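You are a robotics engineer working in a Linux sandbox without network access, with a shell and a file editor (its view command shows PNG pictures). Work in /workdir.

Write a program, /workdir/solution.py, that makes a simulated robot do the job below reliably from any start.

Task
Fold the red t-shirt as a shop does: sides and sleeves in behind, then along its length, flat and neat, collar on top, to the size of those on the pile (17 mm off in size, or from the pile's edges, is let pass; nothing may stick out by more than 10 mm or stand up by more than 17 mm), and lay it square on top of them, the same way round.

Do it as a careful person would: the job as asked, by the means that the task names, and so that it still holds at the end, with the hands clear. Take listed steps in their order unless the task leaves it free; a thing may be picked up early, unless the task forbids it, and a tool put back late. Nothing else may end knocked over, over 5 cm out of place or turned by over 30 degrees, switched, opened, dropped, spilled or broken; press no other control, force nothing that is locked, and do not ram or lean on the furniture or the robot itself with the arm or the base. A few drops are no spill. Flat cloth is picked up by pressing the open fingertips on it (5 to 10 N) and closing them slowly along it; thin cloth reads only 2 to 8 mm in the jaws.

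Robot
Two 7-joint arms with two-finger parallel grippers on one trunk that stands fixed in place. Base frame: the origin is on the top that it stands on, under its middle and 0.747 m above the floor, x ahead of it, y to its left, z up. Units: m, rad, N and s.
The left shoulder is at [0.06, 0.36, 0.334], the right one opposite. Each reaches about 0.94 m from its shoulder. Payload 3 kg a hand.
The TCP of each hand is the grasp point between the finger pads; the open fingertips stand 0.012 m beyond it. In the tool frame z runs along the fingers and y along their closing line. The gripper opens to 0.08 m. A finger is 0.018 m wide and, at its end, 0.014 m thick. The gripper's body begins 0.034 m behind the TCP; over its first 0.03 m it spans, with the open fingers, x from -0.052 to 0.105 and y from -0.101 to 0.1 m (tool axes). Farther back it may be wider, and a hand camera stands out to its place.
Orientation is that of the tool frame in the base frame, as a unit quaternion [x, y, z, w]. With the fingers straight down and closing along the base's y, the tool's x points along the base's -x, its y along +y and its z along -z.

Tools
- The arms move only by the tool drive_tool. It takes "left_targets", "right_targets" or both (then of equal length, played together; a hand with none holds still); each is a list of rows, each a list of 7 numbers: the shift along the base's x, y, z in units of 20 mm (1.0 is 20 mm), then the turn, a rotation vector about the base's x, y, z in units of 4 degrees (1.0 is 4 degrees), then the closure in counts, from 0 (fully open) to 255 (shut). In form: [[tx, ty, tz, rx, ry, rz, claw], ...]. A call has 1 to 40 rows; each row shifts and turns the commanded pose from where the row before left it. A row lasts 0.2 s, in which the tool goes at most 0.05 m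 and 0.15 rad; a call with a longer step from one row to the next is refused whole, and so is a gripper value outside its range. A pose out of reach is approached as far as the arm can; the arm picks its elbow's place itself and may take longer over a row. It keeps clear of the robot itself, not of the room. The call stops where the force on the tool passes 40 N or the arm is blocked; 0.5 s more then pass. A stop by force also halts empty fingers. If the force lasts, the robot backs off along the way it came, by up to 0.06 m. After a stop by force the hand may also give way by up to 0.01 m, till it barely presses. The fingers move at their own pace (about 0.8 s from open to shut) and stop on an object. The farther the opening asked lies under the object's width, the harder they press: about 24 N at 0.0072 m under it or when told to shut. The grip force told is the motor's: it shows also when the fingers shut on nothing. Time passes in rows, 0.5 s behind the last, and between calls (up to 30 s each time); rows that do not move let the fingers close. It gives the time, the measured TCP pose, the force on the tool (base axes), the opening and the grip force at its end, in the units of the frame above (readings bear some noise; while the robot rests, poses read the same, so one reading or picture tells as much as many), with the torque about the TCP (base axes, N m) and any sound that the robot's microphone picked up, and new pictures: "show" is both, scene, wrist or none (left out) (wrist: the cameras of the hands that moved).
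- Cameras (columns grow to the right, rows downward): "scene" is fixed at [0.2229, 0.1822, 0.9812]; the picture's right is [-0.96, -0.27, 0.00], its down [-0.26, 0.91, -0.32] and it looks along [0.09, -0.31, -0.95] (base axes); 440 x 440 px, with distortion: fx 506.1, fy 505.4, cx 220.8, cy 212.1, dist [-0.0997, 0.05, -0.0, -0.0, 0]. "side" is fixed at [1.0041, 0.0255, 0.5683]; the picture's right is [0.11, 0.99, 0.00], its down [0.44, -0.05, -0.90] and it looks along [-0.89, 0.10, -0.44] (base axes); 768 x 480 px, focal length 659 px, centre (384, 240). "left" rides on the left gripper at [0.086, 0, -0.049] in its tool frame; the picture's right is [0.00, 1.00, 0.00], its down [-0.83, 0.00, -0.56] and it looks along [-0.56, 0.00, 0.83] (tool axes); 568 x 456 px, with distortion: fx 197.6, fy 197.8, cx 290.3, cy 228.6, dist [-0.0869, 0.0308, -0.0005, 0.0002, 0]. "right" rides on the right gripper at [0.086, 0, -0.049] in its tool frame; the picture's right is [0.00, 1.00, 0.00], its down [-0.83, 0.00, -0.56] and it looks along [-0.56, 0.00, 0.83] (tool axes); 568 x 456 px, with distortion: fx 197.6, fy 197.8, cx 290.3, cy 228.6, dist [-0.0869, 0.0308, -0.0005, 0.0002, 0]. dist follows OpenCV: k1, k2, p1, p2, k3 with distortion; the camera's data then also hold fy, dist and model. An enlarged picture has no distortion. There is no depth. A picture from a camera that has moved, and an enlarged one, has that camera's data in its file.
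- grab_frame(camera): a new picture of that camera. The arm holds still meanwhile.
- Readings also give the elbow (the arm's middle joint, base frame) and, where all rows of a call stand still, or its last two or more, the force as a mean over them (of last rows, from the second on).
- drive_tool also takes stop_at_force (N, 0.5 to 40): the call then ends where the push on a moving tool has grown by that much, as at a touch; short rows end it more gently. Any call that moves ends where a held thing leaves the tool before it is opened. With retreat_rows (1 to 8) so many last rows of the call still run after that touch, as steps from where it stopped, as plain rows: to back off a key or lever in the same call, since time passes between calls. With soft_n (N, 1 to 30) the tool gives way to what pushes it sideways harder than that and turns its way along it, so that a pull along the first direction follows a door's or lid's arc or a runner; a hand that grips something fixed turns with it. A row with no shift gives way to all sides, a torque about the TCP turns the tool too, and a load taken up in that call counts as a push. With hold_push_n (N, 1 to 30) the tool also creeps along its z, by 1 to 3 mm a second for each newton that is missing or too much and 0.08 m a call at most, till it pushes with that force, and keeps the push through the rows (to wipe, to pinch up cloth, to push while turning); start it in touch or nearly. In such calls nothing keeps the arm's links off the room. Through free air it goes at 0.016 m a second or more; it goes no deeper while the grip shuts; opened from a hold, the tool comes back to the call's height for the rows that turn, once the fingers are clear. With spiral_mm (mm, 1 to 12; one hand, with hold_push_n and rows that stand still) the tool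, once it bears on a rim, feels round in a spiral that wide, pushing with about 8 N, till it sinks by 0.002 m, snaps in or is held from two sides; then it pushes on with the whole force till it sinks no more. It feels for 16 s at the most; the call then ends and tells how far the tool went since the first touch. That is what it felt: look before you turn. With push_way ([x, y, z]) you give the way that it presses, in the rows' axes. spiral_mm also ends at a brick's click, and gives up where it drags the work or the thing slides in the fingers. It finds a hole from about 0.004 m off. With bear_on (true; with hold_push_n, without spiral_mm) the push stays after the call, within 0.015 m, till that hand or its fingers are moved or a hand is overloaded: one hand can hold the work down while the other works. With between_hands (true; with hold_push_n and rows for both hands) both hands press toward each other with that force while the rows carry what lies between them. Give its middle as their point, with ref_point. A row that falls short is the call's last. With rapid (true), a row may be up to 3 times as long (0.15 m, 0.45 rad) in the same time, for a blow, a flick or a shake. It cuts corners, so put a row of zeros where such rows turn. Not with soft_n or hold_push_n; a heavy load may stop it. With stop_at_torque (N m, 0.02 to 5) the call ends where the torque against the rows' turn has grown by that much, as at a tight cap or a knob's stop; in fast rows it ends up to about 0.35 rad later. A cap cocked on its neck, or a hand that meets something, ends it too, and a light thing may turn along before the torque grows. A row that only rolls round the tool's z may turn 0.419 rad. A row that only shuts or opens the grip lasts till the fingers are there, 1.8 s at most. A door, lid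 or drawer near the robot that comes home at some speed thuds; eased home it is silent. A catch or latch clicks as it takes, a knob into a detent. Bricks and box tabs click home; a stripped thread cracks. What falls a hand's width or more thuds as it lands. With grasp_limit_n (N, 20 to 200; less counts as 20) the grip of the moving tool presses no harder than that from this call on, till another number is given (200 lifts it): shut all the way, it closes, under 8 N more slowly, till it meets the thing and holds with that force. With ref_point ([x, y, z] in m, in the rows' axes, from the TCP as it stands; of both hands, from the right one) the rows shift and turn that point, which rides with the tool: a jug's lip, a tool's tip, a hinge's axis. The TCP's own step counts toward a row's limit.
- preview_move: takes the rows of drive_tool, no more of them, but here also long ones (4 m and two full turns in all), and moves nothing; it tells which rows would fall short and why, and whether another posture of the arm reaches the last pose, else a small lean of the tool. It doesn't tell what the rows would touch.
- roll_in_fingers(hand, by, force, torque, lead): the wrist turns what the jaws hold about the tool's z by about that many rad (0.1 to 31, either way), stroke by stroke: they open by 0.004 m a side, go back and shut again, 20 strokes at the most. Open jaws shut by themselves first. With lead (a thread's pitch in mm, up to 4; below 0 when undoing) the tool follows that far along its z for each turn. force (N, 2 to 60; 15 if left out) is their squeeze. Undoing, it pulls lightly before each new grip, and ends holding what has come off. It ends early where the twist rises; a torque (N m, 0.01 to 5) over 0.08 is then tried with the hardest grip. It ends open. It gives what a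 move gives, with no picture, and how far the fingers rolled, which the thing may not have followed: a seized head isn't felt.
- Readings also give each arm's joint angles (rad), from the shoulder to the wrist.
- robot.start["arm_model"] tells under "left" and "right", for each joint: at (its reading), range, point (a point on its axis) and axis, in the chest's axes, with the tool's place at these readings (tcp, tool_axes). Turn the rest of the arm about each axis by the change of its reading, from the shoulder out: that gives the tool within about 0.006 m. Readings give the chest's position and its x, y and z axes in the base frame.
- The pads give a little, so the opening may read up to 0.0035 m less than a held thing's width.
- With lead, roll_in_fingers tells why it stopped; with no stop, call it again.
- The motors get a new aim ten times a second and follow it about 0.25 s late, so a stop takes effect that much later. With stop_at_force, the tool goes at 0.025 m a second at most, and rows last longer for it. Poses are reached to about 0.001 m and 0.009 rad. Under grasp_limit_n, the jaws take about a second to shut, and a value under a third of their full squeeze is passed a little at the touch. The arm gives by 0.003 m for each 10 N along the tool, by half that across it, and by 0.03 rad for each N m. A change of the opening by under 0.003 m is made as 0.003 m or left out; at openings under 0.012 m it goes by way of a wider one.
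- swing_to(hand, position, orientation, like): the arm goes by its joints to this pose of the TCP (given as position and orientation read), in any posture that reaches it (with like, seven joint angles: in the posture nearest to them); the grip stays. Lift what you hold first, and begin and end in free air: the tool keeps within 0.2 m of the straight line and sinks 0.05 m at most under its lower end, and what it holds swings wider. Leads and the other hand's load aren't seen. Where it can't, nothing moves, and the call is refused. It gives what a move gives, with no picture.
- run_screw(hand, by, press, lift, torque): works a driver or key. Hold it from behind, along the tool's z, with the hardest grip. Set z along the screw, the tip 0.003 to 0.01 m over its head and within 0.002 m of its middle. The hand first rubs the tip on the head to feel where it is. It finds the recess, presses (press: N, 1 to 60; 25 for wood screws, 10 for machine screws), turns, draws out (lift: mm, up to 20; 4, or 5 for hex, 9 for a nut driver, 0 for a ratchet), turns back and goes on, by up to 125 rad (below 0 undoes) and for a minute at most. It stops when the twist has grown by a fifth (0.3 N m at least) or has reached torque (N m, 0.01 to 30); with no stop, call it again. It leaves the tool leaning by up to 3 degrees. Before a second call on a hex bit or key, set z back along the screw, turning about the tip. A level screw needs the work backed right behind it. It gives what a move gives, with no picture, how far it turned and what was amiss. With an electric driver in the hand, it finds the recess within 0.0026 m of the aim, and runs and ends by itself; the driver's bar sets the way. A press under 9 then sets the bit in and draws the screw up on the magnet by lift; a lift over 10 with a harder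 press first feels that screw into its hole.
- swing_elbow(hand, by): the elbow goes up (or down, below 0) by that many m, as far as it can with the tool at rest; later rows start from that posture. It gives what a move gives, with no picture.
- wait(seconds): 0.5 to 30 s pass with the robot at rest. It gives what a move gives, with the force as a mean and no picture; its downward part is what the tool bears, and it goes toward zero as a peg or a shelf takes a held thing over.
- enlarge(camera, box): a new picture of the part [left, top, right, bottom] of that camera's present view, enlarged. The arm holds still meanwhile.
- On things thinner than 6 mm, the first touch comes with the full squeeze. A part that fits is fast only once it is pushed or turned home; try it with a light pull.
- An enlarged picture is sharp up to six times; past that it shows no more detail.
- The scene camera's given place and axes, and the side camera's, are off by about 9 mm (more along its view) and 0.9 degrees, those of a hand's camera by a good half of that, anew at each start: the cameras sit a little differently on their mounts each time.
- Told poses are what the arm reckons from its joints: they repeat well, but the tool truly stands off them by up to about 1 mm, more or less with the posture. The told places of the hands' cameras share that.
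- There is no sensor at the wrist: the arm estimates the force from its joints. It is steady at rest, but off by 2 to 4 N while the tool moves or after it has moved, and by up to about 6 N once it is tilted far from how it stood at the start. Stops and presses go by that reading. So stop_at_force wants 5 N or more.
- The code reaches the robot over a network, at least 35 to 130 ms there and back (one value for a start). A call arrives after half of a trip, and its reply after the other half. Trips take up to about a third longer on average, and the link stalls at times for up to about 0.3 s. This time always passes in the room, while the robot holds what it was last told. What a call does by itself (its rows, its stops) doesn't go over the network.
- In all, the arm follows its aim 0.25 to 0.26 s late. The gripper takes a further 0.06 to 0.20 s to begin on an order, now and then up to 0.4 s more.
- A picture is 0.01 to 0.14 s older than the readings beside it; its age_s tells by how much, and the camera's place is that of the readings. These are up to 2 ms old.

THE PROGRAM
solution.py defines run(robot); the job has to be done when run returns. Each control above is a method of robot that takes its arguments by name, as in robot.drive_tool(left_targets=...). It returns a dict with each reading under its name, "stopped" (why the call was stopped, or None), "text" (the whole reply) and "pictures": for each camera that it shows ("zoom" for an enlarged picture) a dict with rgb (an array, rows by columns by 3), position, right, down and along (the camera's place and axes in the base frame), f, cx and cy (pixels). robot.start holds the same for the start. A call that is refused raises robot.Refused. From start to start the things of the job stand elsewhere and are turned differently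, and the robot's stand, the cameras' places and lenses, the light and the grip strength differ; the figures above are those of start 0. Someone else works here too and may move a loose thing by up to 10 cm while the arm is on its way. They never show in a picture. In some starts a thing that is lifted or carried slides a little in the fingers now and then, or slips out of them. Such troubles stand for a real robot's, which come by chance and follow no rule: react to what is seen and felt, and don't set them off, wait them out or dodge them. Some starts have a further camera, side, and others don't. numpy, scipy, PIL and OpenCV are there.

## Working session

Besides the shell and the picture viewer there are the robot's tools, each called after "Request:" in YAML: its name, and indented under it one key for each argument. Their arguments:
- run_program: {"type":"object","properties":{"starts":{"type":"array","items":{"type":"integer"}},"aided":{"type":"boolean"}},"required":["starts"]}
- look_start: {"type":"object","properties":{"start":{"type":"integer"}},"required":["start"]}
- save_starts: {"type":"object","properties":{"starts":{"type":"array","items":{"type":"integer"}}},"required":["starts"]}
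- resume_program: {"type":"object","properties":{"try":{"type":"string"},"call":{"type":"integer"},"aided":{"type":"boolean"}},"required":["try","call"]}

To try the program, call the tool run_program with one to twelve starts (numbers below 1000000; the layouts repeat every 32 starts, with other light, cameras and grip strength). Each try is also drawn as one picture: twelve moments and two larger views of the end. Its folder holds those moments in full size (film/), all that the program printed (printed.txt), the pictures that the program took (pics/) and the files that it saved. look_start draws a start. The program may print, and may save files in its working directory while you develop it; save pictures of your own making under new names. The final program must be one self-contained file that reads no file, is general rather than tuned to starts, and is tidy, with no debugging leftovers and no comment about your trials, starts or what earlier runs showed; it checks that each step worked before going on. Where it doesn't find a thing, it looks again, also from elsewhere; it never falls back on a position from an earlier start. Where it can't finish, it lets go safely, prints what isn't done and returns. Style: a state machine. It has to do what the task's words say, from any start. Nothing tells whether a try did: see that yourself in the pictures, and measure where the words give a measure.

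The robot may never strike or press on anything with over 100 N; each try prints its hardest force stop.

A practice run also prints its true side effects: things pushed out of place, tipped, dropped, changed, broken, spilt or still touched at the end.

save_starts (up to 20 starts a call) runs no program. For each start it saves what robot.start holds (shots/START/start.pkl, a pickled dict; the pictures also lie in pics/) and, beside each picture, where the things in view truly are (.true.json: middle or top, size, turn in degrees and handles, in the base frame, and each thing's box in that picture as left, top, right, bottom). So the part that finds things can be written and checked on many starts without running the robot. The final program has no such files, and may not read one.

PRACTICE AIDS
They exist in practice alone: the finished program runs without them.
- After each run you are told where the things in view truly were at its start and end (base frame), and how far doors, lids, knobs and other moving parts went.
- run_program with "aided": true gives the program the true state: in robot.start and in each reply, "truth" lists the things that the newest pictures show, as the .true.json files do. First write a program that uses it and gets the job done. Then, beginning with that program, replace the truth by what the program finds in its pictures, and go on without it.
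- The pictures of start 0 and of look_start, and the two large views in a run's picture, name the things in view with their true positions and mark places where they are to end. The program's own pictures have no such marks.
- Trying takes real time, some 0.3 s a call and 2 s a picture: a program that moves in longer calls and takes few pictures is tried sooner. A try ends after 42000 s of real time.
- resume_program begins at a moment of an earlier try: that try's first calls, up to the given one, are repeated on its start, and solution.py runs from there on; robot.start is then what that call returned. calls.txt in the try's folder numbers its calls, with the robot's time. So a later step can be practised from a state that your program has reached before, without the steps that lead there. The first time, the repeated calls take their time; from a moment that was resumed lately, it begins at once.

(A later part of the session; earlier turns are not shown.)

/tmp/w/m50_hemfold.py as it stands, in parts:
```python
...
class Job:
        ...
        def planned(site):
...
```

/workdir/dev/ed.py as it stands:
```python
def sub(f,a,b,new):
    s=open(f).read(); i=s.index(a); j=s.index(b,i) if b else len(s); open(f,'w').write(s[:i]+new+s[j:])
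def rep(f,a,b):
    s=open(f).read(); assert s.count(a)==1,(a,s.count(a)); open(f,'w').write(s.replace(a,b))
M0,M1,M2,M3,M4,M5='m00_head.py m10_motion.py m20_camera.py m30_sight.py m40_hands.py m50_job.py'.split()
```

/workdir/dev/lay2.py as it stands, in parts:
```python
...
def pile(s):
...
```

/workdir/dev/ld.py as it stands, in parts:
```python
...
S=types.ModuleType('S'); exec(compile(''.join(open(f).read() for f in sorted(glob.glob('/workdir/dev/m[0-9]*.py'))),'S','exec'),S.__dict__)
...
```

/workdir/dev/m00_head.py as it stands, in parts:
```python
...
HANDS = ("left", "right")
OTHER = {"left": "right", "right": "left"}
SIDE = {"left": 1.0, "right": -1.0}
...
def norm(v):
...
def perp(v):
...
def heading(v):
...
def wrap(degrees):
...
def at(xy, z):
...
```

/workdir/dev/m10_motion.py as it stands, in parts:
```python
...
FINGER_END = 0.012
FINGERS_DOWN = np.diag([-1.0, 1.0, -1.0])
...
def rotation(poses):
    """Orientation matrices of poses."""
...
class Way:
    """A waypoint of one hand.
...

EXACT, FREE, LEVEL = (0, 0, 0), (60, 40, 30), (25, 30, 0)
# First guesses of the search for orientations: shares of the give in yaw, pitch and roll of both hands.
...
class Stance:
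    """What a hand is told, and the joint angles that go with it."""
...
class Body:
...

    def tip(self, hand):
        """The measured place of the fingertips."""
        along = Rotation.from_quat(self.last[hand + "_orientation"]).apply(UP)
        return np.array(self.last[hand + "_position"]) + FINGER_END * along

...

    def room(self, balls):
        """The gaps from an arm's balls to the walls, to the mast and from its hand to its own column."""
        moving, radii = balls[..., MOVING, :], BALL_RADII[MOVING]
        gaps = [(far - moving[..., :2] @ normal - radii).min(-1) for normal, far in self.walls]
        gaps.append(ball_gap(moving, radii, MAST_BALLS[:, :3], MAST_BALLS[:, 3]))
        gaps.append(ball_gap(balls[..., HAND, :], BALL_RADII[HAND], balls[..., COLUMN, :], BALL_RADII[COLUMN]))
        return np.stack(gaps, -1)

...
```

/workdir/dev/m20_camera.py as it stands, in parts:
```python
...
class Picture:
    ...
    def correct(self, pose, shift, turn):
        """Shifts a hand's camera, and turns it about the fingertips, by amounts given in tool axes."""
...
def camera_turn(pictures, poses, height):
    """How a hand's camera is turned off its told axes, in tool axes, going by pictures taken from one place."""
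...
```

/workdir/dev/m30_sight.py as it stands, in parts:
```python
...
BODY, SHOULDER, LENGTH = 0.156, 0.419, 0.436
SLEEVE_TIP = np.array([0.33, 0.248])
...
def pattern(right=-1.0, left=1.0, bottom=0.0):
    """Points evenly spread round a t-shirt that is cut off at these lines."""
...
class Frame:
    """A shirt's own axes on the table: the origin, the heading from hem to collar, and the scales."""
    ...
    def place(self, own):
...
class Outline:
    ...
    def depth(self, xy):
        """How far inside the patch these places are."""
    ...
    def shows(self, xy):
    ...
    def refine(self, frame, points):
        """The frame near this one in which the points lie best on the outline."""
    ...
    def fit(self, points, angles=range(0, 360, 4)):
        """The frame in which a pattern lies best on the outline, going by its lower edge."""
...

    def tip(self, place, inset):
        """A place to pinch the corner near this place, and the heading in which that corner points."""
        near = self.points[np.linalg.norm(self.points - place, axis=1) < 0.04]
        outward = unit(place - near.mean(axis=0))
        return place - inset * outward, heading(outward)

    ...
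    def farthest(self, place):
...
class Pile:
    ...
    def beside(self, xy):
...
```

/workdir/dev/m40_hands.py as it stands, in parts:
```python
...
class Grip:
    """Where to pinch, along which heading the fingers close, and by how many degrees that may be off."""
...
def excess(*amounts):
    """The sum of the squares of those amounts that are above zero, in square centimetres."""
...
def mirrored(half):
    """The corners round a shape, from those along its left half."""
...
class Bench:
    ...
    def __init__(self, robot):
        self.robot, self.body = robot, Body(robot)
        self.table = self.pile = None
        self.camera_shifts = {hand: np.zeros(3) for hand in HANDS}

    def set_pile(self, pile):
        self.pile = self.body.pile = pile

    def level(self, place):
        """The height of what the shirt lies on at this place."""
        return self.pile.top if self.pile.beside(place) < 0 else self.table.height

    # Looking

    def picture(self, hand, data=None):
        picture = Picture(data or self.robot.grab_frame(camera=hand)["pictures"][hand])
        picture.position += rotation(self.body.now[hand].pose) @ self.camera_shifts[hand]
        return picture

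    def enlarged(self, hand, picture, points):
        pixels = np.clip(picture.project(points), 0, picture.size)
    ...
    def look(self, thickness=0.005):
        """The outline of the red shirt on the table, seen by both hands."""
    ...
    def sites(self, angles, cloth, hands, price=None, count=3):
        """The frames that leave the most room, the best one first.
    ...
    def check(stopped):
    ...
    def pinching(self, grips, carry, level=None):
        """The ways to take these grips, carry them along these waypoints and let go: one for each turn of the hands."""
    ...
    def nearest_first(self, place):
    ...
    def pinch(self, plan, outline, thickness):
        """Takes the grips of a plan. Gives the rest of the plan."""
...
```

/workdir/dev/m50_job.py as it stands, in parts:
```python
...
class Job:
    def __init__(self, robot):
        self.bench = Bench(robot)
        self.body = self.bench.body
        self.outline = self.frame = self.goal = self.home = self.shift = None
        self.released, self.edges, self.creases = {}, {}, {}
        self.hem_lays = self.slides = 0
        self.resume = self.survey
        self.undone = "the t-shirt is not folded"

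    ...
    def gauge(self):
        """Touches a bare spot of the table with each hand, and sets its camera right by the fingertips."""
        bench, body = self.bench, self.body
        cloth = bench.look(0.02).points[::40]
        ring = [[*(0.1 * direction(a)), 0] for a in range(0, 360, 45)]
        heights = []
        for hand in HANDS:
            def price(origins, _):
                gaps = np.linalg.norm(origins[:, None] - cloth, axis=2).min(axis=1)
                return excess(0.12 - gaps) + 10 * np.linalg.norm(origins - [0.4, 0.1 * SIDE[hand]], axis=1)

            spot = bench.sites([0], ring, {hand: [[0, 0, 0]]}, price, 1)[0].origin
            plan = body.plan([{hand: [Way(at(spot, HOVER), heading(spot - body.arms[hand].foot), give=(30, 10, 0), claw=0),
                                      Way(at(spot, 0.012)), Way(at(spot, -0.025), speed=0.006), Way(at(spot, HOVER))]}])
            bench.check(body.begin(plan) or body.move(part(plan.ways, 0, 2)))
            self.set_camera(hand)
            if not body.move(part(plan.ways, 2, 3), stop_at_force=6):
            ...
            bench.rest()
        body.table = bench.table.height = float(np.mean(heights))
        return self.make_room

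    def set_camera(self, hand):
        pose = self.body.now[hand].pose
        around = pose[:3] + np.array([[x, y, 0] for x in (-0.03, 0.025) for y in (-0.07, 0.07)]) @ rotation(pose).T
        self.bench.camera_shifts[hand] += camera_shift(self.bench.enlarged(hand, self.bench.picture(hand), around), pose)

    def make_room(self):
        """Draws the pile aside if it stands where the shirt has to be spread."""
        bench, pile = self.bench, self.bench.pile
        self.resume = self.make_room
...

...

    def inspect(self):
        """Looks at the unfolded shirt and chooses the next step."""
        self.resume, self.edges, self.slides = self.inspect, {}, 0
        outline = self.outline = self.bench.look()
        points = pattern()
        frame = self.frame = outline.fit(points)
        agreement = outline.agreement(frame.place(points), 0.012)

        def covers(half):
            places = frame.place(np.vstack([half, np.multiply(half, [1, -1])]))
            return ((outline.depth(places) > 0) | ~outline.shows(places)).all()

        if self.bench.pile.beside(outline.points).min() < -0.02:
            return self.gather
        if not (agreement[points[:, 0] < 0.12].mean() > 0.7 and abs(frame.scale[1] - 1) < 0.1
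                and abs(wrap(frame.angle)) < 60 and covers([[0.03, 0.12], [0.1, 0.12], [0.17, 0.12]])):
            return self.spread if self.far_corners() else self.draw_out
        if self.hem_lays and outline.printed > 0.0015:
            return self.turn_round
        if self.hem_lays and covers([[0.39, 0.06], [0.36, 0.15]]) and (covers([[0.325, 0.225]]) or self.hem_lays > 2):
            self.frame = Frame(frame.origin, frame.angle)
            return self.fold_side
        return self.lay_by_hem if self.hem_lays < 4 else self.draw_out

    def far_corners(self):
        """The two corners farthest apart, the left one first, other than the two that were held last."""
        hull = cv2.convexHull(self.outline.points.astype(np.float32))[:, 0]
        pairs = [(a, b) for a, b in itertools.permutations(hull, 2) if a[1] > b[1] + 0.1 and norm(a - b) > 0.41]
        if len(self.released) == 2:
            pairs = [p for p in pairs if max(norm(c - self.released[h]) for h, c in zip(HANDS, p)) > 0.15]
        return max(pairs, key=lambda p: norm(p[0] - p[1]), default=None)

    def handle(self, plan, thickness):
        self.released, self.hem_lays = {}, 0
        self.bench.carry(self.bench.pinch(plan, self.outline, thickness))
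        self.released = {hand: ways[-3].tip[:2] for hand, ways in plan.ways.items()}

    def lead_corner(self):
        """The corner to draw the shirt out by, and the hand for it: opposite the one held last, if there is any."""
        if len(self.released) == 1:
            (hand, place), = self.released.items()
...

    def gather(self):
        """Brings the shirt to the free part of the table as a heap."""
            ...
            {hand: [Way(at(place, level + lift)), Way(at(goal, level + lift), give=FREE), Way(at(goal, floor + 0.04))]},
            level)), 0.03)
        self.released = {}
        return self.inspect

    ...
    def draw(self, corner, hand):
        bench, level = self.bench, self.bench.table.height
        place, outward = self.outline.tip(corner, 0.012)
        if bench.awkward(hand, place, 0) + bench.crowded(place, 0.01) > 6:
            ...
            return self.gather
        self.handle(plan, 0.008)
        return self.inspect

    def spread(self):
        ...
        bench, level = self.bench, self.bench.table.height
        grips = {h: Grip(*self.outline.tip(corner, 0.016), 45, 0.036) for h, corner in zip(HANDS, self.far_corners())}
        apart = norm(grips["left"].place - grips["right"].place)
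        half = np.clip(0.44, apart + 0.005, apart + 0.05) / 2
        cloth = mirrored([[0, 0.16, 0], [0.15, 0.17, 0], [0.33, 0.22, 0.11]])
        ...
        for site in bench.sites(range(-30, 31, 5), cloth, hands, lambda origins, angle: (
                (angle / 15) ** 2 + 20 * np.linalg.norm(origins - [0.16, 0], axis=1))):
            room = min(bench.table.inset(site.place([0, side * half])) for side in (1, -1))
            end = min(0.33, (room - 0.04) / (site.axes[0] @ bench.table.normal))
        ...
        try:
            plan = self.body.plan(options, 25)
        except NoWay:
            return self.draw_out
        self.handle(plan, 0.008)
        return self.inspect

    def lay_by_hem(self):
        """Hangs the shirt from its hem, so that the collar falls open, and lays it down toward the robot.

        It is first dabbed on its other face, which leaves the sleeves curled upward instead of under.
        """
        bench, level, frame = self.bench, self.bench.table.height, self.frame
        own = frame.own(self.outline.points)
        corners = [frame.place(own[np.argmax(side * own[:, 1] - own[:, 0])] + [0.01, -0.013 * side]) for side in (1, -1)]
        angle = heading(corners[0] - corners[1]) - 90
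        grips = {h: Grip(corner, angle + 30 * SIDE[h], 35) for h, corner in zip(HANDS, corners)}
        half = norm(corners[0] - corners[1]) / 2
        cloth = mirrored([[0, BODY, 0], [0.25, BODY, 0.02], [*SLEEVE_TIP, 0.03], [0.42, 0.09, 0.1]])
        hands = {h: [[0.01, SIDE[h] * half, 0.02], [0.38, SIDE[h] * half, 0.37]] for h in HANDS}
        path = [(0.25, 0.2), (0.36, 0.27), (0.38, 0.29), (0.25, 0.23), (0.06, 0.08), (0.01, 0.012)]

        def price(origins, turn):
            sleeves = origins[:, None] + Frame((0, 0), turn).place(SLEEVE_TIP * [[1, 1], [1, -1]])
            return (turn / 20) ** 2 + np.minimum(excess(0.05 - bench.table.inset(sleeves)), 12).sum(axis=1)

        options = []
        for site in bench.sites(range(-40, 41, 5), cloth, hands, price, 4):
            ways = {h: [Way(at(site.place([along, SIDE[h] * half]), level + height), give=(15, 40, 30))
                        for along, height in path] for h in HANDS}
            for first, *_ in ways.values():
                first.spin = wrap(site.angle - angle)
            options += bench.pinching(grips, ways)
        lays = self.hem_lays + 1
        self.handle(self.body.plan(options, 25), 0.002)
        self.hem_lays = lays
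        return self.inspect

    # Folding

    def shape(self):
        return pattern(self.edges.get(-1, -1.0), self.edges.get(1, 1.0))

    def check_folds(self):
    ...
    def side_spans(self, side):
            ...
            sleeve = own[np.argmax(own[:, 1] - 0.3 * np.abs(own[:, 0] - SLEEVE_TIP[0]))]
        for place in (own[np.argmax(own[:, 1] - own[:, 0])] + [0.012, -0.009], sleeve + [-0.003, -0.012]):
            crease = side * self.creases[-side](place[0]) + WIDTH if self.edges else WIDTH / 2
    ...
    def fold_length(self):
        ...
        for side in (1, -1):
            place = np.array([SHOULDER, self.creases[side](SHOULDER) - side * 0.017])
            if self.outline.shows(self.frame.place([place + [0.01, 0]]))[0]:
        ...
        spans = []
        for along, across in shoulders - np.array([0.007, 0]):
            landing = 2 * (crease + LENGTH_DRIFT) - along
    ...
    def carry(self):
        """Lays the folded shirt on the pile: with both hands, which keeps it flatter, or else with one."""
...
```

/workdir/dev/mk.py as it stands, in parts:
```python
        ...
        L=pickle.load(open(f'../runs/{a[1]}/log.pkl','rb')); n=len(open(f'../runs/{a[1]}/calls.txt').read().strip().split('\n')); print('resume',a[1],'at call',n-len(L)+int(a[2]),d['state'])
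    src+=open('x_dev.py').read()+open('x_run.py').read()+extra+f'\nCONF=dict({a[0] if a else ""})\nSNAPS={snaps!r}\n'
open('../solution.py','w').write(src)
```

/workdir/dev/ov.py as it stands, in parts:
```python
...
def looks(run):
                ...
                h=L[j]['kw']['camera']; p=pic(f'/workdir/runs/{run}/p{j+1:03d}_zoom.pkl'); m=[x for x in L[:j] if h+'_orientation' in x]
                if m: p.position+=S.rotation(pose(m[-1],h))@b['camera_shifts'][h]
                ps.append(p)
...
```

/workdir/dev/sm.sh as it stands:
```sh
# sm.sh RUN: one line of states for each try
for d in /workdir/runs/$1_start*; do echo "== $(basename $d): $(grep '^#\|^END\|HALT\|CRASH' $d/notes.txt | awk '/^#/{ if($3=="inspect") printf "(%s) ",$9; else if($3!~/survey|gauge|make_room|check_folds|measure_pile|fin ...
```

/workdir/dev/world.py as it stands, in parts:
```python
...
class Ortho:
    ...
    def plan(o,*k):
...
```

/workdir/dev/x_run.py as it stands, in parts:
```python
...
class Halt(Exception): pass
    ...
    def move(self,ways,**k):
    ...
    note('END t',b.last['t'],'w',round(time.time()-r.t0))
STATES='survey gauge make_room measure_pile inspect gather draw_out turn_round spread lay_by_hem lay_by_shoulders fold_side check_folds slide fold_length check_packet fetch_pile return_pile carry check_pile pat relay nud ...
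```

```bash
cd /workdir/dev; python3 - <<'E'
from ed import *
rep(M4,'''        self.camera_shifts = {hand: np.zeros(3) for hand in HANDS}
''','''        self.camera_shifts = {hand: np.zeros(3) for hand in HANDS}
        self.camera_turns = {hand: np.zeros(3) for hand in HANDS}
''')
sub(M4,"    def level(self, place):","    # Looking","")
rep(M4,"        picture.position += rotation(self.body.now[hand].pose) @ self.camera_shifts[hand]\n","        picture.correct(self.body.measured(hand), self.camera_shifts[hand], self.camera_turns[hand])\n")
rep(M1,"EXACT, FREE, LEVEL = (0, 0, 0), (60, 40, 30), (25, 30, 0)","EXACT, FREE = (0, 0, 0), (60, 40, 30)")
sub(M1,"    def tip(self, hand):","    def room(self",'''    def measured(self, hand):
        """The pose that the hand has, as against the one it is told."""
        matrix = Rotation.from_quat(self.last[hand + "_orientation"]).as_matrix()
        yaw, pitch, roll = Rotation.from_matrix(matrix @ FINGERS_DOWN).as_euler("ZYX", degrees=True)
        return np.r_[self.last[hand + "_position"] + FINGER_END * matrix[:, 2], yaw, pitch, -roll]

    def tip(self, hand):
        return self.measured(hand)[:3]

    def take_reading(self, reply, reset=()):
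        self.last = reply
        for hand, old in self.now.items():
            pose = old.pose
            if hand in reset:
                pose = self.measured(hand)
                pose[3] = old.pose[3] + wrap(pose[3] - old.pose[3])
            self.now[hand] = Stance(pose, old.claw, np.array(reply[hand + "_joint angles"]))

''')
rep(M5,'''        body.table = bench.table.height = float(np.mean(heights))
        return self.make_room

    def set_camera(self, hand):
        pose = self.body.now[hand].pose
''','''        body.table = bench.table.height = float(np.mean(heights))
        return self.align_cameras

    def place_camera(self, hand):
        pose = self.body.measured(hand)
''')
rep(M5,"self.set_camera(hand)","self.place_camera(hand)")
rep(M5,'''    def make_room(self):
''','''    def align_cameras(self):
        """Turns each hand about its camera, and sets the camera's axes right so that its pictures agree."""
        bench, body = self.bench, self.body
        self.resume = self.make_room
        shots = {h: [(bench.picture(h), body.measured(h))] for h in HANDS}
        for yaw, pitch in ((-40, 18), (0, -15), (40, 18)):
            turned = rotation([0, 0, 0, yaw, pitch, 0])
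            bench.check(body.move({h: [Way(picture.position + turned @ ((pose[:3] - picture.position) @ rotation(pose)),
                                           yaw, pitch, give=EXACT)] for h, ((picture, pose), *_) in shots.items()}))
            for hand in HANDS:
                shots[hand].append((bench.picture(hand), body.measured(hand)))
        bench.camera_turns = {h: camera_turn(*zip(*shots[h]), bench.table.height) for h in HANDS}
        return self.make_room

    def make_room(self):
''')
rep(M5,"self.hem_lays = self.slides = 0","self.hem_lays = self.slides = self.misses = 0")
sub(M5,"    def inspect(self):","    def gather(self):",'''    def inspect(self):
        """Looks at the unfolded shirt and chooses the next step."""
        self.resume, self.edges, self.slides = self.inspect, {}, 0
        outline = self.outline = self.bench.look()
        if self.bench.pile.beside(outline.points).min() < -0.02:
            return self.gather
        self.frame = outline.hem()
        if self.frame is None:
            return self.spread if self.far_corners() else self.draw_out
        whole = outline.refine(self.frame, pattern())
        places = whole.place(mirrored([[0.15, 0.13, 0], [0.27, 0.185, 0], [0.325, 0.22, 0], [0.365, 0.15, 0],
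                                       [0.4, 0.06, 0]])[:, :2])
        if self.hem_lays and ((outline.depth(places) > 0) | ~outline.shows(places)).all() and whole.scale.min() > 0.93:
            self.frame = Frame(whole.origin, whole.angle)
            return self.turn_round if outline.printed > 0.0015 else self.fold_side
        return self.lay_by_hem if self.hem_lays < 3 else self.draw_out

    def lowest_corners(self):
        """The corners that hung down while two hands held the shirt, the lowest one first."""
        hull = self.outline.hull()
        drops = (hull - self.released["right"]) @ perp(self.released["left"] - self.released["right"])
        return hull[np.argsort(-drops)[:max(1, np.sum(drops > 0.6 * drops.max()))]]

    def far_corners(self):
        """The two corners farthest apart, the left one first, but not the same two again; None if they are too close."""
        hull, again = self.outline.hull(), len(self.released) == 2
        pair = max(itertools.product(self.lowest_corners() if again else hull, hull), key=lambda p: norm(p[0] - p[1]))
        left, right = sorted(pair, key=lambda corner: -corner[1])
        return (left, right) if norm(left - right) > (0.36 if again else 0.41) and left[1] > right[1] + 0.1 else None

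    def lead_corner(self):
        """The corner to draw the shirt out by, and the hand for it: the one that hung lowest, if the shirt has hung."""
        if len(self.released) == 1:
            (hand, place), = self.released.items()
            return self.outline.farthest(place), OTHER[hand]
        if len(self.released) == 2:
            corner = self.lowest_corners()[0]
            return corner, self.bench.nearest_first(corner)[0]
        return self.outline.farthest(self.outline.middle), "right"

    def handle(self, plan, thickness):
        """Pinches, carries and lets go as planned."""
        self.misses += 1
        ways = self.bench.pinch(plan, self.outline, thickness)
        self.released, self.misses = {}, 0
        self.bench.carry(ways)

    def inset(self, least):
        """How far from the edge to pinch: farther after each pinch that failed."""
        return least + 0.003 * min(self.misses, 3)

''')
rep(M5,'''            level)), 0.03)
        self.released = {}
''','''            level)), 0.03)
''')
rep(M5,"place, outward = self.outline.tip(corner, 0.012)","place, outward = self.outline.tip(corner, self.inset(0.012))")
s=open(M5).read()
s=s.replace('''        self.handle(plan, 0.008)
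        return self.inspect
''','''        return self.shake_out(plan)
''')
open(M5,'w').write(s)
rep(M5,'''    def inset(self, least):''','''    def shake_out(self, plan):
        self.handle(plan, 0.008)
        self.released, self.hem_lays = {hand: ways[-3].tip[:2] for hand, ways in plan.ways.items()}, 0
        return self.inspect

    def inset(self, least):''')
rep(M5,"self.outline.tip(corner, 0.016), 45, 0.036) for h, corner in zip(HANDS, self.far_corners())}","self.outline.tip(corner, self.inset(0.016)), 45, 0.036)\n                 for h, corner in zip(HANDS, self.far_corners())}")
rep(M5,"apart + 0.005, apart + 0.05) / 2","apart + 0.005, apart + 0.06) / 2")
rep(M5,"(angle / 15) ** 2 + 20 * np.linalg.norm(origins - [0.16, 0], axis=1))):","(angle / 15) ** 2 + 20 * np.linalg.norm(origins - [0.16, 0], axis=1)\n                + 100 * np.maximum(0, 0.35 - bench.table.inset(origins)))):")
sub(M5,"    def lay_by_hem(self):","    # Folding",'''    def lay_by_hem(self):
        """Raises the hem till the collar falls open, and lays the shirt down toward the robot.

        The sleeves stay on the table all the while: in the air they would droop and come to lie underneath.
        """
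        bench, level, frame = self.bench, self.bench.table.height, self.frame
        own = frame.own(self.outline.points)
        own = own[own[:, 0] < 0.05]
        corners = [frame.place(own[np.argmax(side * own[:, 1] - own[:, 0])] + self.inset(0.011) * np.array([1, -side]))
                   for side in (1, -1)]
        angle = heading(corners[0] - corners[1]) - 90
        grips = {h: Grip(corner, angle + 30 * SIDE[h], 35) for h, corner in zip(HANDS, corners)}
        half, top = norm(corners[0] - corners[1]) / 2 + 0.001, 0.29 + 0.015 * self.hem_lays
        cloth = mirrored([[0, BODY, 0], [0.25, BODY, 0.03], [*SLEEVE_TIP, 0.08], [0.42, 0.09, 0.13]])
        hands = {h: [[0.01, SIDE[h] * half, 0.02], [0.3, SIDE[h] * half, top]] for h in HANDS}

        def price(origins, turn):
            sleeves = origins[:, None] + Frame((0, 0), turn).place(SLEEVE_TIP * [[1, 1], [1, -1]])
            return ((turn / 20) ** 2 + ((turn - angle) / 30) ** 2 + 0.3 * excess(0.5 - bench.table.inset(origins)) ** 0.5
                    + np.minimum(excess(0.05 - bench.table.inset(sleeves)), 12).sum(axis=1))

        options = []
        for site in bench.sites(range(-40, 41, 5), cloth, hands, price, 4):
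            ahead = np.clip(min(site.own(frame.origin)[0], bench.table.inset(site.origin) - 0.39), 0.025, 0.12)
            path = [(ahead + 0.12, 0.2), (ahead + 0.25, top - 0.02), (ahead + 0.27, top), (ahead + 0.27, top),
                    (ahead + 0.13, 0.23), (0.055, 0.07), (0.01, 0.012)]
            ways = {h: [Way(at(site.place([along, SIDE[h] * half]), level + height), give=(15, 40, 30), rows=2)
                        for along, height in path] for h in HANDS}
            for first, *_ in ways.values():
                first.spin = wrap(site.angle - angle)
            options += bench.pinching(grips, ways)
        self.handle(self.body.plan(options, 25), 0.002)
        self.hem_lays += 1
        return self.inspect

''')
rep(M3,'''    def tip(self, place, inset):''','''    def hem(self):
        """The frame of a t-shirt whose hem lies flat on the robot's side of the patch; None if there is no such hem."""
        points = pattern()[pattern()[:, 0] < 0.06]
        frame = self.fit(points, range(-60, 61, 4))
        agreement, parts = self.agreement(frame.place(points), 0.01), np.sign(points[:, 1]) * (points[:, 0] > 0.004)
        fits = all(agreement[parts == part].mean() > 0.8 for part in (-1, 0, 1)) and abs(frame.scale[1] - 1) < 0.08
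        return Frame(frame.origin, frame.angle) if fits else None

    def hull(self):
        return cv2.convexHull(self.points.astype(np.float32))[:, 0]

    def tip(self, place, inset):''')
rep(M5,"+ [0.012, -0.009], sleeve + [-0.003, -0.012]):","+ [self.inset(0.012), -self.inset(0.009)],\n                      sleeve + [-0.003, -self.inset(0.012)]):")
rep(M5,"- side * 0.017])","- side * 0.022])")
rep(M5,"shoulders - np.array([0.007, 0])","shoulders - np.array([self.inset(0.009), 0])")
rep('x_run.py',"survey gauge make_room","survey gauge align_cameras make_room")
rep('ov.py',"if m: p.position+=S.rotation(pose(m[-1],h))@b['camera_shifts'][h]","if m: p.correct(pose(m[-1],h),b['camera_shifts'][h],b['camera_turns'][h] if 'camera_turns' in b else np.zeros(3))")
rep('sm.sh',"survey|gauge|","survey|gauge|align_cameras|")
E
cat world.py all.sh
```

```text
"""offline stand-in with scripted cloth: python3 world.py layouts..."""
from ld import *
import fake,time,traceback,math
S.print=lambda *a:None
T0=pickle.load(open('/workdir/dev/truth0.pkl','rb'))
HEAP=np.array([[0.088,-0.086],[0.1,-0.09],[0.105,0.01],[0.085,0.07],[0.005,0.112],[-0.07,0.08],[-0.11,0.02],[-0.1,-0.07],[0.02,-0.09]])
class Ortho:
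    def __init__(s,polys):
        s.rgb=np.full((900,1000,3),190,np.uint8); s.size=np.array([1000,900]); s.position=np.array([.3,0,5.])
        for p,c in polys: cv2.fillPoly(s.rgb,[np.int32(s.project(p)*8)],c,cv2.LINE_AA,3)
    def project(s,p): return (np.asarray(p)[...,1::-1]+[1.0,0.5])/0.002
    def unhidden(s,p): return np.ones(p.shape[:-1],bool)
def job(s):
    r=fake.Fake(S,s); j=S.Job(r)
    P=pickle.load(open(glob.glob(f'/workdir/runs/0*_start{s}/survey.pkl')[0],'rb'))['pictures']
    j.bench.picture=lambda h,data=None:S.Picture(P[h]); j.survey(); j.body.table=j.bench.table.height; j.bench.rest(); return j
def rigid(a,b,p):
    t=S.heading(b[1]-b[0])-S.heading(a[1]-a[0]); return S.Frame(b.mean(0),t).place(p-a.mean(0))
def explain(body,P):
    st={**body.now,**P.first}; paths={h:np.array([[*w.tip,w.yaw,w.pitch,w.roll] for w in v])[None] for h,v in P.ways.items()}; J,left=body.margins(paths,st,8)
    for i in range(len(next(iter(P.ways.values())))):
        print('  ',*[f"{h[0]} {np.round(p[0,i,:3],2).tolist()}{np.round(p[0,i,3:]).astype(int).tolist()}" for h,p in paths.items()],*[f"{h[0]}.{k}{v[0,i].argmin()}={v[0,i].min():.3f}" for (h,k),v in left.items() if v[0,i].min()<dict(reach=.18,aim=-.02,room=.035,floor=.014)[k]])
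def play(s,verbose=False):
    j=job(s); b=j.bench; t=T0[s]['red t-shirt']; c=np.array(t['centre'][:2]); out=[]; shots=[]
    W=dict(poly=S.Frame(c,S.heading(np.array(t['own_corners'][3][:2])-c)+44).place(HEAP),state=None)
    if s==4: b.pile.frame=S.Frame(b.pile.frame.place([.22,0]),b.pile.frame.angle-180)
    pl=lambda:b.pile.frame.place(S.packet_pattern()-[(.22-b.pile.size[0])/2,0]); pile=pl()
    b.picture=lambda h,data=None:Ortho([(pl(),(60,100,150)),(W['poly'],(150,60,50))]+[(W['poly'].mean(0)+0.025*np.array([[1,1],[1,-1],[-1,-1],[-1,1]]),(200,200,200))]*W.get('print',0)); b.enlarged=lambda h,p,_:p
    b.pile.measure_height=lambda *a:None
    def after(ways):
        st=W['state']; a=np.array([w[2].tip[:2] for w in W['plan'].ways.values()]); e=np.array([w[-3].tip[:2] for w in ways.values()]); w=next(iter(ways.values()))
        if st=='gather': W['poly']=W['poly']+e[0]-a[0]
        elif st in('draw_out','turn_round'): W['poly']=S.Frame(e[0],S.heading(e[0]-w[-6].tip[:2])).place([[0.012,0],[-0.2,0.08],[-0.42,0.11],[-0.43,0.02],[-0.45,0.02],[-0.475,-0.06],[-0.35,-0.1]])
        elif st=='spread':
            f=S.Frame(e.mean(0),S.heading(e[0]-e[1])-90); p=S.pattern(); p[:,0]=np.minimum(p[:,0],0.34); o=np.mean([v[1].tip[:2] for v in ways.values()],0); W['poly']=S.Frame(o,f.angle).place(p+[0.04,0])
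        elif st=='lay_by_hem': W['poly']=S.Frame(e.mean(0),S.heading(e[0]-e[1])-90).place(S.pattern()-[0.01,0])
        elif st in('fold_side','fold_length'):
            n=S.unit((a-e).sum(0)); p=W['poly']+0.011*n; cut=((a+e)/2@n).mean()+0.003; W['poly']=p-np.maximum(p@n-cut,0)[:,None]*n
            if st=='fold_length':
                W['print']=1
                f=S.Frame(W['poly'].mean(0),S.heading(-n)); o=f.own(W['poly']); W['poly']=f.place(S.pattern(-.0905,.0905,S.LENGTH-.235)-[S.LENGTH-.235-o[:,0].min(),-(o[:,1].min()+o[:,1].max())/2])
        elif st=='slide': W['poly']=rigid(a,e,W['poly']) if len(a)==2 else W['poly']+e[0]-a[0]
        elif st=='carry': W['poly']=pl()
        shots.append((W['poly'].copy(),a,e,st))
    for name in('carry','push'):
        if hasattr(b,name): setattr(b,name,(lambda f:lambda ways,*k:(f(ways,*k),after(ways if isinstance(ways,dict) else ways.ways))[0])(getattr(b,name)))
    press0=b.press
    def press(ways,t): j.bench.robot.floor=next(iter(ways.values())).tip[2]; r=press0(ways,t); j.bench.robot.floor=-0.006; return r
    b.press=press
    plan0=j.body.plan
    def plan(o,*k):
        t=time.process_time()
        try: P=plan0(o,*k)
        except S.NoWay as e: W['state']!='measure_pile' and out.append(f'[{str(e)[11:]}]' if verbose else 'x'); raise
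        if len(next(iter(P.ways.values())))>3: W['plan']=P; W['state'] not in('measure_pile','pat') and out.append(f'{P.cost:.0f}'+(f'/{time.process_time()-t:.0f}s' if time.process_time()-t>2 else ''))
        if os.environ.get('D')==W['state'] and len(next(iter(P.ways.values())))>3: explain(j.body,P)
        return P
    j.body.plan=plan; state=j.make_room
    try:
        for _ in range(44):
            if not state: break
            W['state']=state.__name__
            if not state.__name__.startswith(('inspect','check','make_room','measure','finish')): out.append(state.__name__)
            if state.__name__=='fetch_pile': out.append(str(j.shift.tolist()))
            m=b.pile.middle; state=state()
            if W['state']=='make_room' and j.home is not None: out.append(f'room{np.round(b.pile.middle,2).tolist()}')
    except S.Trouble as e: out.append(f'!!! {e} '+' '.join(f.name for f in traceback.extract_tb(e.__traceback__)[2:]))
    print(s,*out,flush=True)
    im=Ortho([(np.array([b.table.normal*(b.table.far+d)+S.perp(b.table.normal)*w for d,w in((0,1),(0,-1),(1,-1),(1,1))]),(90,90,90)),(pile,(60,100,150))]+[(np.array([[x,y*k] for x,y in((-.1,.26),(.16,.26),(.16,.46),(-.1,.46))]),(30,30,30)) for k in(1,-1)]+[(np.array([0.06*S.direction(a) for a in range(0,360,30)]),(30,30,30))])
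    for i,(p,a,e,st) in enumerate(shots): cv2.polylines(im.rgb,[np.int32(im.project(p))],1,{'g':(0,0,0),'d':(255,255,0),'s':(0,160,0),'l':(255,0,0),'f':(0,0,255)}.get(st[0] if st!='slide' else 'x',(255,0,255)),2)
    cv2.imwrite(f'/tmp/w/lay{s}.png',im.rgb[200:620,150:850][::-1,::-1,::-1])
if __name__=='__main__':
    for s in map(int,sys.argv[1:]): play(s,os.environ.get('V'))
cd /workdir/dev; export OMP_NUM_THREADS=1 OPENBLAS_NUM_THREADS=1
python3 world.py $(seq 0 2 31) > /tmp/w/a0.txt 2>&1 & python3 world.py $(seq 1 2 31) > /tmp/w/a1.txt 2>&1; wait; sort -n /tmp/w/a0.txt /tmp/w/a1.txt
python3 -c "
from ld import *
sheet([(cv2.imread(f'/tmp/w/lay{s}.png')[:,:,::-1],str(s)) for s in range(32)],5,320,192)"
```

```bash
cd /workdir/dev; python3 - <<'E'
from ed import *
rep(M5,'''        self.handle(self.body.plan(options, 25), 0.002)
        self.hem_lays += 1
''','''        try:
            plan = self.body.plan(options, 25)
        except NoWay:
            return self.draw_out
        self.handle(plan, 0.002)
        self.hem_lays += 1
''')
rep('world.py',"        elif st=='carry': W['poly']=pl()\n","        elif st=='carry': W['poly']=pl()\n        elif st=='return_pile': W['poly']=W['poly']+e[0]-a[0]\n")
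E
export OMP_NUM_THREADS=1; (python3 world.py 0 12 17 > /tmp/w/b.txt 2>&1 &) ; time python3 world.py 4 2 14; sleep 5; cat /tmp/w/b.txt
```

```text
4 draw_out gather 0 draw_out 1 spread 9 lay_by_hem 1 fold_side 1 1 fold_side 1 1 fold_length x 29 18 slide 1 1 fold_length 19 19 9 slide 2 2 9 fetch_pile [0.08, 0.12] 0 9 carry 9 pat return_pile 1
2 draw_out 6 spread 7 lay_by_hem 9/2s fold_side x x x x x x x x x 23 slide 1 1 fold_side 23 23 fold_side 7 slide 0 0 fold_side 6 6 fold_length x 39 23 slide 1 1 fold_length 22 22 x 53 20 slide 3 3 20 carry 20 pat
14 draw_out 1 spread 44/4s lay_by_hem 8/4s fold_side 5 5 fold_side 9 slide 22/3s 22/3s fold_side 9 9 fold_length x 38 45 44 37 x 36 49 43 36 47/3s slide 0 0 fold_length 37 37 x 13 slide 8 8 13 carry 13 pat
0 draw_out 1 spread 4 lay_by_hem 5 fold_side 4 4 fold_side 5 5 fold_length 17 slide 1 1 fold_length 16 16 76/4s 30 slide 5 5 30/2s carry 30 pat
12 draw_out 1 spread 4 lay_by_hem 1 fold_side 1 1 fold_side 1 1 fold_length x 16 slide 2 2 fold_length 15 15 x x 63/3s x slide 7 7 63/4s 20 slide 2 2 20 fetch_pile [0.1, 0.34] 0 21 carry 21 pat return_pile 0
real	2m25.673s
user	2m22.361s
sys	0m2.131s
```

```bash
cd /workdir/dev; cat /tmp/w/b.txt | tail -1; grep '^#' ../runs/057_start68/notes.txt; python3 mk.py "go=go,state='align_cameras',most=dict(recover=3,inspect=1)" 057_start68 25 c2.py; mkdir -p /tmp/off; (sh all.sh > /tmp/w/all.txt 2>&1 &)
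```

```text
12 draw_out 1 spread 4 lay_by_hem 1 fold_side 1 1 fold_side 1 1 fold_length x 16 slide 2 2 fold_length 15 15 x x 63/3s x slide 7 7 63/4s 20 slide 2 2 20 fetch_pile [0.1, 0.34] 0 21 carry 21 pat return_pile 0
#0 (m0) inspect t 188.4 w 0 open 0.7 top 0.02
#4 (m0) lay_by_hem t 188.4 w 2 open 0.7 top 0.02
#24 (m24) inspect t 224.9 w 165 open 0.96 top 0.013
#29 (m25) fold_side t 228.1 w 169 open 0.96 top 0.013
resume 057_start68 at call 134 fold_side
```

Request:
resume_program:
  try: "057_start68"
  call: 134
  aided: true

```text
start 68: the program ran to its end; ended at 438 s after 148 calls; force stops 0; side effects: red tee is still touched; picture: runs/059_start68/film.png
truly, at the start (base frame, m): red t-shirt middle [0.212, -0.065, 0.018], its own corners (two of the hem, then the upper outer ends) [[0.169, -0.1, -0.001], [0.215, -0.058, -0.002], [0.259, -0.117, -0.002], [0.142, 0.036, -0.002]], the middle of its top edge [0.248, -0.02, -0.002], 22% lying open; folded blue t-shirt middle [0.342, -0.422, 0.048], turned -82.0 degrees; folded yellow t-shirt middle [0.353, -0.425, 0.027], turned -81.0 degrees; folded green t-shirt middle [0.347, -0.423, 0.007], turned -84.0 degrees
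truly, at the end (base frame, m): red t-shirt middle [0.392, 0.072, 0.003], its own corners (two of the hem, then the upper outer ends) [[0.302, -0.132, 0.013], [0.268, -0.118, 0.014], [0.487, 0.129, 0.015], [0.392, 0.194, 0.01]], the middle of its top edge [0.492, 0.24, 0.002], 49% lying open
fold_length: a pinch took no cloth
fold_length: a pinch took no cloth
fold_length: a pinch took no cloth
fold_length: a pinch took no cloth
```

```bash
cd /workdir/dev; cut -c1-200 ../runs/059_start68/notes.txt; python3 ov.py 3 059_start68:0,1,2,3,4,-1; cat /tmp/w/all.txt
```

```text
#0 (m0) align_cameras t 228.1 w 0 open 0.96 top 0.013
#11 (m9) make_room t 234.2 w 9 open 0.96 top 0.013
#11 (m9) inspect t 234.2 w 9 open 0.96 top 0.013
#16 (m12) fold_side t 236.4 w 12 open 0.96 top 0.013
   plan 0 cost 1.0 l [0.217, -0.153][10, 0]->[0.202, -0.059, 0.011][12, -2, 18] r [0.537, -0.199][9, 1]->[0.488, 0.089, 0.011][9, 1, 18]
   press l z0.0026 y0.0023 F[0.8, 0.5, 4.5] r z0.0020 y0.0012 F[0.1, -0.2, 2.6]
   shut 0.004 0.004
#28 (m28) check_folds t 264.0 w 137 open 0.74 top 0.017
#34 (m30) fold_side t 269.4 w 142 open 0.74 top 0.017
   plan 0 cost 3.4 l [0.453, 0.264][10, 4]->[0.501, -0.005, 0.011][9, 0, -18] r [0.16, 0.125][19, 5]->[0.178, 0.023, 0.011][33, 9, -15]
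   press l z0.0023 y0.0026 F[-0.8, -1.2, 5.1] r z0.0018 y0.0014 F[-0.2, -0.4, 5.5]
   shut 0.003 0.003
#44 (m44) check_folds t 286.1 w 217 open 0.48 top 0.029
#50 (m46) fold_length t 291.3 w 222 open 0.48 top 0.029
#50 (m46) slide t 291.3 w 229 open 0.48 top 0.029
   plan 0 cost 0.6 l [0.518, 0.095][-53, 0]->[0.41, 0.167, -0.003][-5, 0, 0] r [0.326, -0.049][21, 4]->[0.389, -0.072, -0.003][69, 4, 0]
#61 (m61) check_folds t 310.9 w 299 open 0.49 top 0.028
#66 (m62) fold_length t 313.3 w 303 open 0.49 top 0.028
   plan 1 cost 21.7 l [0.448, 0.223][-21, -12]->[0.202, -0.125, 0.019][-26, -18, -13] r [0.544, 0.152][149, -14]->[0.301, -0.192, 0.019][167, -24, 17]
   press l z0.0037 y0.0012 F[0.7, 0.3, 4.5] r z0.0045 y0.0020 F[-0.6, -1.0, 3.5]
   shut 0.002 0.0
PRINT fold_length: a pinch took no cloth
#76 (m76) recover t 329.5 w 346 open 0.5 top 0.028
#79 (m79) check_folds t 333.9 w 363 open 0.5 top 0.028
#85 (m81) fold_length t 341.1 w 369 open 0.5 top 0.028
   plan 1 cost 23.8 l [0.451, 0.233][-42, -10]->[0.211, -0.116, 0.019][-44, -15, -14] r [0.548, 0.16][149, -12]->[0.314, -0.18, 0.019][172, -24, 18]
   press l z0.0040 y0.0015 F[1.6, -0.6, 4.8] r z0.0040 y0.0015 F[-1.4, -1.9, 4.1]
   shut 0.0 0.002
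PRINT fold_length: a pinch took no cloth
#95 (m95) recover t 357.4 w 412 open 0.49 top 0.028
#98 (m98) check_folds t 361.9 w 437 open 0.5 top 0.028
#104 (m100) fold_length t 368.3 w 443 open 0.5 top 0.028
   plan 1 cost 33.8 l [0.455, 0.239][-34, -10]->[0.224, -0.101, 0.019][-38, -17, -14] r [0.556, 0.171][148, -4]->[0.324, -0.169, 0.019][172, -24, 19]
   press l z0.0046 y0.0021 F[0.6, 0.8, 3.6] r z0.0038 y0.0013 F[1.3, -0.7, 3.3]
   shut 0.0 0.0
PRINT fold_length: a pinch took no cloth
#114 (m114) recover t 389.5 w 505 open 0.5 top 0.028
TEXT 116 left hand out of reach, approached as far as the arm can: row 5 (row 5: the arm would meet the other arm; short by 0.015 m and 0.035 rad)
#117 (m117) check_folds t 394.0 w 527 open 0.5 top 0.028
#123 (m119) fold_length t 400.1 w 532 open 0.5 top 0.028
#123 (m119) slide t 400.1 w 539 open 0.5 top 0.028
   plan 0 cost 0.2 l [0.501, 0.121][-32, 0]->[0.472, 0.133, -0.003][-26, 0, 0] r [0.285, -0.071][49, 9]->[0.277, -0.08, -0.003][55, 9, 0]
#134 (m134) check_folds t 418.1 w 600 open 0.5 top 0.022
#139 (m135) fold_length t 420.3 w 603 open 0.5 top 0.022
   plan 1 cost 17.0 l [0.422, 0.255][-37, -8]->[0.225, -0.103, 0.019][-49, -17, -11] r [0.527, 0.194][148, -10]->[0.332, -0.159, 0.019][168, -24, 21]
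   press l z0.0040 y0.0016 F[0.5, 0.2, 4.5] r z0.0037 y0.0012 F[-0.8, -1.1, 4.9]
   shut 0.0 0.002
PRINT fold_length: a pinch took no cloth
#148 (m148) recover t 437.9 w 661 open 0.49 top 0.022
HALT
END t 437.9 w 661
0 draw_out 1 spread 4 lay_by_hem 5 fold_side 4 4 fold_side 5 5 fold_length 17 slide 1 1 fold_length 16 16 76/5s 30/2s slide 5 5 30/2s carry 30/2s pat
1 draw_out 1 spread 4 lay_by_hem 4 fold_side 4 4 fold_side 7 7 fold_length 35 20 slide 1 1 fold_length 19 19 37/2s fetch_pile [0.18, -0.24] 1 41/2s carry 41 pat return_pile 1
2 draw_out 6 spread 7 lay_by_hem 9/3s fold_side x x x x x x x x x 23 slide 1 1 fold_side 23 23 fold_side 7 slide 0 0 fold_side 6 6 fold_length x 39 23 slide 1 1 fold_length 22 22 x 53 20 slide 3 3 20 carry 20 pat
3 draw_out 1 spread 11 lay_by_hem 5 fold_side 12 12 fold_side 22 22 fold_length 48 49 40 42 40/5s 32 29 27 52 58 slide 6 6 fold_length 23 23 x 13 slide 2 2 13 carry 13 pat
4 draw_out gather 0 draw_out 1 spread 9 lay_by_hem 1 fold_side 1 1 fold_side 1 1 fold_length x 29 18 slide 1 1 fold_length 19 19 9 slide 2 2 9 fetch_pile [0.08, 0.12] 0 9 carry 9 pat return_pile 1
5 2 room[0.38, -0.43] draw_out gather 0 draw_out 1 spread 12 lay_by_hem 3 fold_side 3 3 fold_side x 4 slide 1 1 fold_side 4 4 fold_length x 20 slide 1 1 fold_length 19 19 6 carry 6 pat return_pile 2
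6 0 room[0.34, 0.46] draw_out 5/3s spread 4 lay_by_hem 5 fold_side 13 13 fold_side 4 4 fold_length 27 31 36 29 56/3s 22 slide 2 2 fold_length 19 19 60/2s 30 slide 4 4 30 carry 30 pat return_pile 1
7 draw_out gather 0 draw_out 1 spread 3 lay_by_hem 1 fold_side 1 1 fold_side 1 1 fold_length x 17 slide 1 1 fold_length 19 19 x x 59/4s x slide 4 4 59/4s fetch_pile [0.1, 0.34] 0 x 85/3s x 19 slide 7 7 18 carry 18 pat return_pile 0
8 draw_out 1 spread 4 lay_by_hem 4 fold_side 4 4 fold_side 5 5 fold_length 17 slide 1 1 fold_length 16 16 20 fetch_pile [0.2, -0.22] 1 20 carry 20 pat return_pile 1
9 draw_out 1 spread 4 lay_by_hem 4 fold_side 3 3 fold_side 10 slide 3 3 fold_side 9 9 fold_length x x 28 x 27 27 19 slide 1 1 fold_length 19 19 67 25 slide 2 2 27 fetch_pile [0.18, -0.26] 1 28 carry 28 pat return_pile 1
10 draw_out 1 spread 5 lay_by_hem 10 fold_side 21 21 fold_side x 11 slide 25/3s 25/3s fold_side 13 13 fold_length x 31 26 40 18 slide 0 0 fold_length 17 17 63 28 slide 2 2 28 fetch_pile [0.08, -0.22] 0 30 carry 30 pat return_pile 0
11 draw_out 1 spread 65/4s lay_by_hem 35/7s fold_side 52 x x x x x x x x x x 52 fold_side 24 slide 14 14 fold_side 15 15 fold_length x x 62/4s 54/3s 72/2s 58 72/2s 62/3s x x x slide 1 1 fold_length 29 29 x x 11 slide 3 3 10 fetch_pile [0.16, -0.28] 1 10 carry 10 pat return_pile 2
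12 draw_out 1 spread 4 lay_by_hem 1 fold_side 1 1 fold_side 1 1 fold_length x 16 slide 2 2 fold_length 15 15 x x 63/3s x slide 7 7 63/4s 20 slide 2 2 20 fetch_pile [0.1, 0.34] 0 21 carry 21 pat return_pile 0
13 draw_out 1 spread 4 lay_by_hem 5 fold_side 16 16 fold_side 21 21 fold_length 26 29 41 36 27 54/3s 24 slide 2 2 fold_length 44 44 75 34/2s slide 2 2 47 carry 47/2s pat !!! not enough room for the right arm near [0.34 0.27 0.17] rest view go begin rows
14 draw_out 1 spread 44/3s lay_by_hem 8/4s fold_side 5 5 fold_side 9 slide 22/3s 22/3s fold_side 9 9 fold_length x 38 45 44 37 x 36 49 43 36 47/3s slide 0 0 fold_length 37 37 x 13 slide 8 8 13 carry 13 pat
15 draw_out 2 spread 27/4s lay_by_hem 14/4s fold_side 23 23 fold_side 29 27 19 slide x 15 15 !!! not enough aim for the left arm near [0.21 0.14 0.03] <lambda> push move rows
16 draw_out 1 spread 4 lay_by_hem 4 fold_side 15 15 fold_side 17 17 fold_length 31 28 37 28 37 31 28 20 slide 2 2 fold_length 23 23 46/5s carry 46/5s !!! not enough aim for the left arm near [ 0.28 -0.01  0.17] <lambda> carry move rows
17 draw_out 4 spread 34/4s lay_by_hem x draw_out gather 0 lay_by_hem x draw_out gather 0 lay_by_hem x draw_out gather 0 lay_by_hem x draw_out gather 0 lay_by_hem x draw_out gather 0 lay_by_hem x draw_out gather 0 lay_by_hem x draw_out gather 0 lay_by_hem x draw_out gather 0 lay_by_hem x draw_out gather 0 lay_by_hem x draw_out
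18 1 room[0.41, -0.45] draw_out gather 0 draw_out 2 spread 2 lay_by_hem 1 fold_side 1 1 fold_side 1 1 fold_length x 37 16 slide 1 1 fold_length 17 17 70 12 slide 7 7 12 carry 12 pat return_pile 1
19 draw_out gather 0 draw_out 1 spread 4 lay_by_hem 1 fold_side 1 1 fold_side 2 2 fold_length x 21 slide 2 2 fold_length 26 26 83 12 slide 11 11 11 fetch_pile [0.18, 0.16] 3 11 carry 11 pat return_pile 4
20 draw_out gather 0 draw_out 1 spread 6 lay_by_hem 1 fold_side 1 1 fold_side 1 1 fold_length x 16 slide 1 1 fold_length 16 16 x x x x slide 3 3 x 25 slide 2 2 25 fetch_pile [0.16, 0.28] 1 25 carry 25 pat return_pile 2
21 draw_out gather 0 draw_out 1 spread 4 lay_by_hem 1 fold_side 1 1 fold_side 1 1 fold_length x 36 45/5s 16 slide 1 1 fold_length 16 16 61 9 slide 6 6 9 fetch_pile [0.22, 0.28] 1 9 carry 9 pat return_pile 1
22 draw_out 1 spread 4 lay_by_hem 4 fold_side 11 11 fold_side 9 9 fold_length 25 slide 1 1 fold_length 23 23 49 carry 49 pat
23 draw_out 1 spread 4 lay_by_hem 5 fold_side 15 15 fold_side 17 17 fold_length 29 31 28 22 slide 3 3 fold_length 19 19 50/5s fetch_pile [0.02, -0.22] 0 55/5s carry 55/5s pat return_pile 0
24 draw_out 1 spread 12 lay_by_hem 4 fold_side 4 4 fold_side 5 5 fold_length 17 slide 1 1 fold_length 16 16 68/4s 29 slide 4 4 32 carry 32 pat
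25 draw_out 1 spread 4 lay_by_hem 5 fold_side 4 4 fold_side 6 6 fold_length 21 slide 1 1 fold_length 23 23 x 15 slide 6 6 15 carry 15 pat
26 draw_out gather 0 draw_out 1 spread 4 lay_by_hem 1 fold_side 1 1 fold_side 1 1 fold_length x 27 20 slide 1 1 fold_length 24 24 67 13 slide 9 9 13 fetch_pile [0.16, 0.22] 0 14 carry 14 pat return_pile 1
27 1 room[0.3, 0.53] draw_out 38/3s spread 15 lay_by_hem 11 fold_side 18 18 fold_side 12 12 fold_length 33 25 23 slide 5 5 fold_length 20 20 29 slide 4 4 34 fetch_pile [0.06, -0.24] 0 28 carry 28 pat return_pile 1
28 0 room[0.43, 0.43] draw_out 2 spread 4 lay_by_hem 6 fold_side 4 4 fold_side 25 25 fold_length 23 slide 2 2 fold_length 37 37 34 carry 34 pat return_pile 1
29 1 room[0.37, -0.44] draw_out 1 spread 5 lay_by_hem 1 fold_side 1 1 fold_side 1 1 fold_length x 25 15 slide 1 1 fold_length 15 15 69 18 slide 6 6 16 carry 16 pat return_pile 1
30 draw_out 2 spread 12 lay_by_hem 5 fold_side 18 18 fold_side 16 16 fold_length 29 37 50 30 37/5s 22 slide 1 1 fold_length 22 22 30 carry 30 pat
31 draw_out 1 spread 10 lay_by_hem 5 fold_side 18 18 fold_side 16 16 fold_length 20 slide 2 2 fold_length 46 46 !!! not enough room for the other arm near [0.46 0.19 0.24] handle pinch touch begin rows
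```

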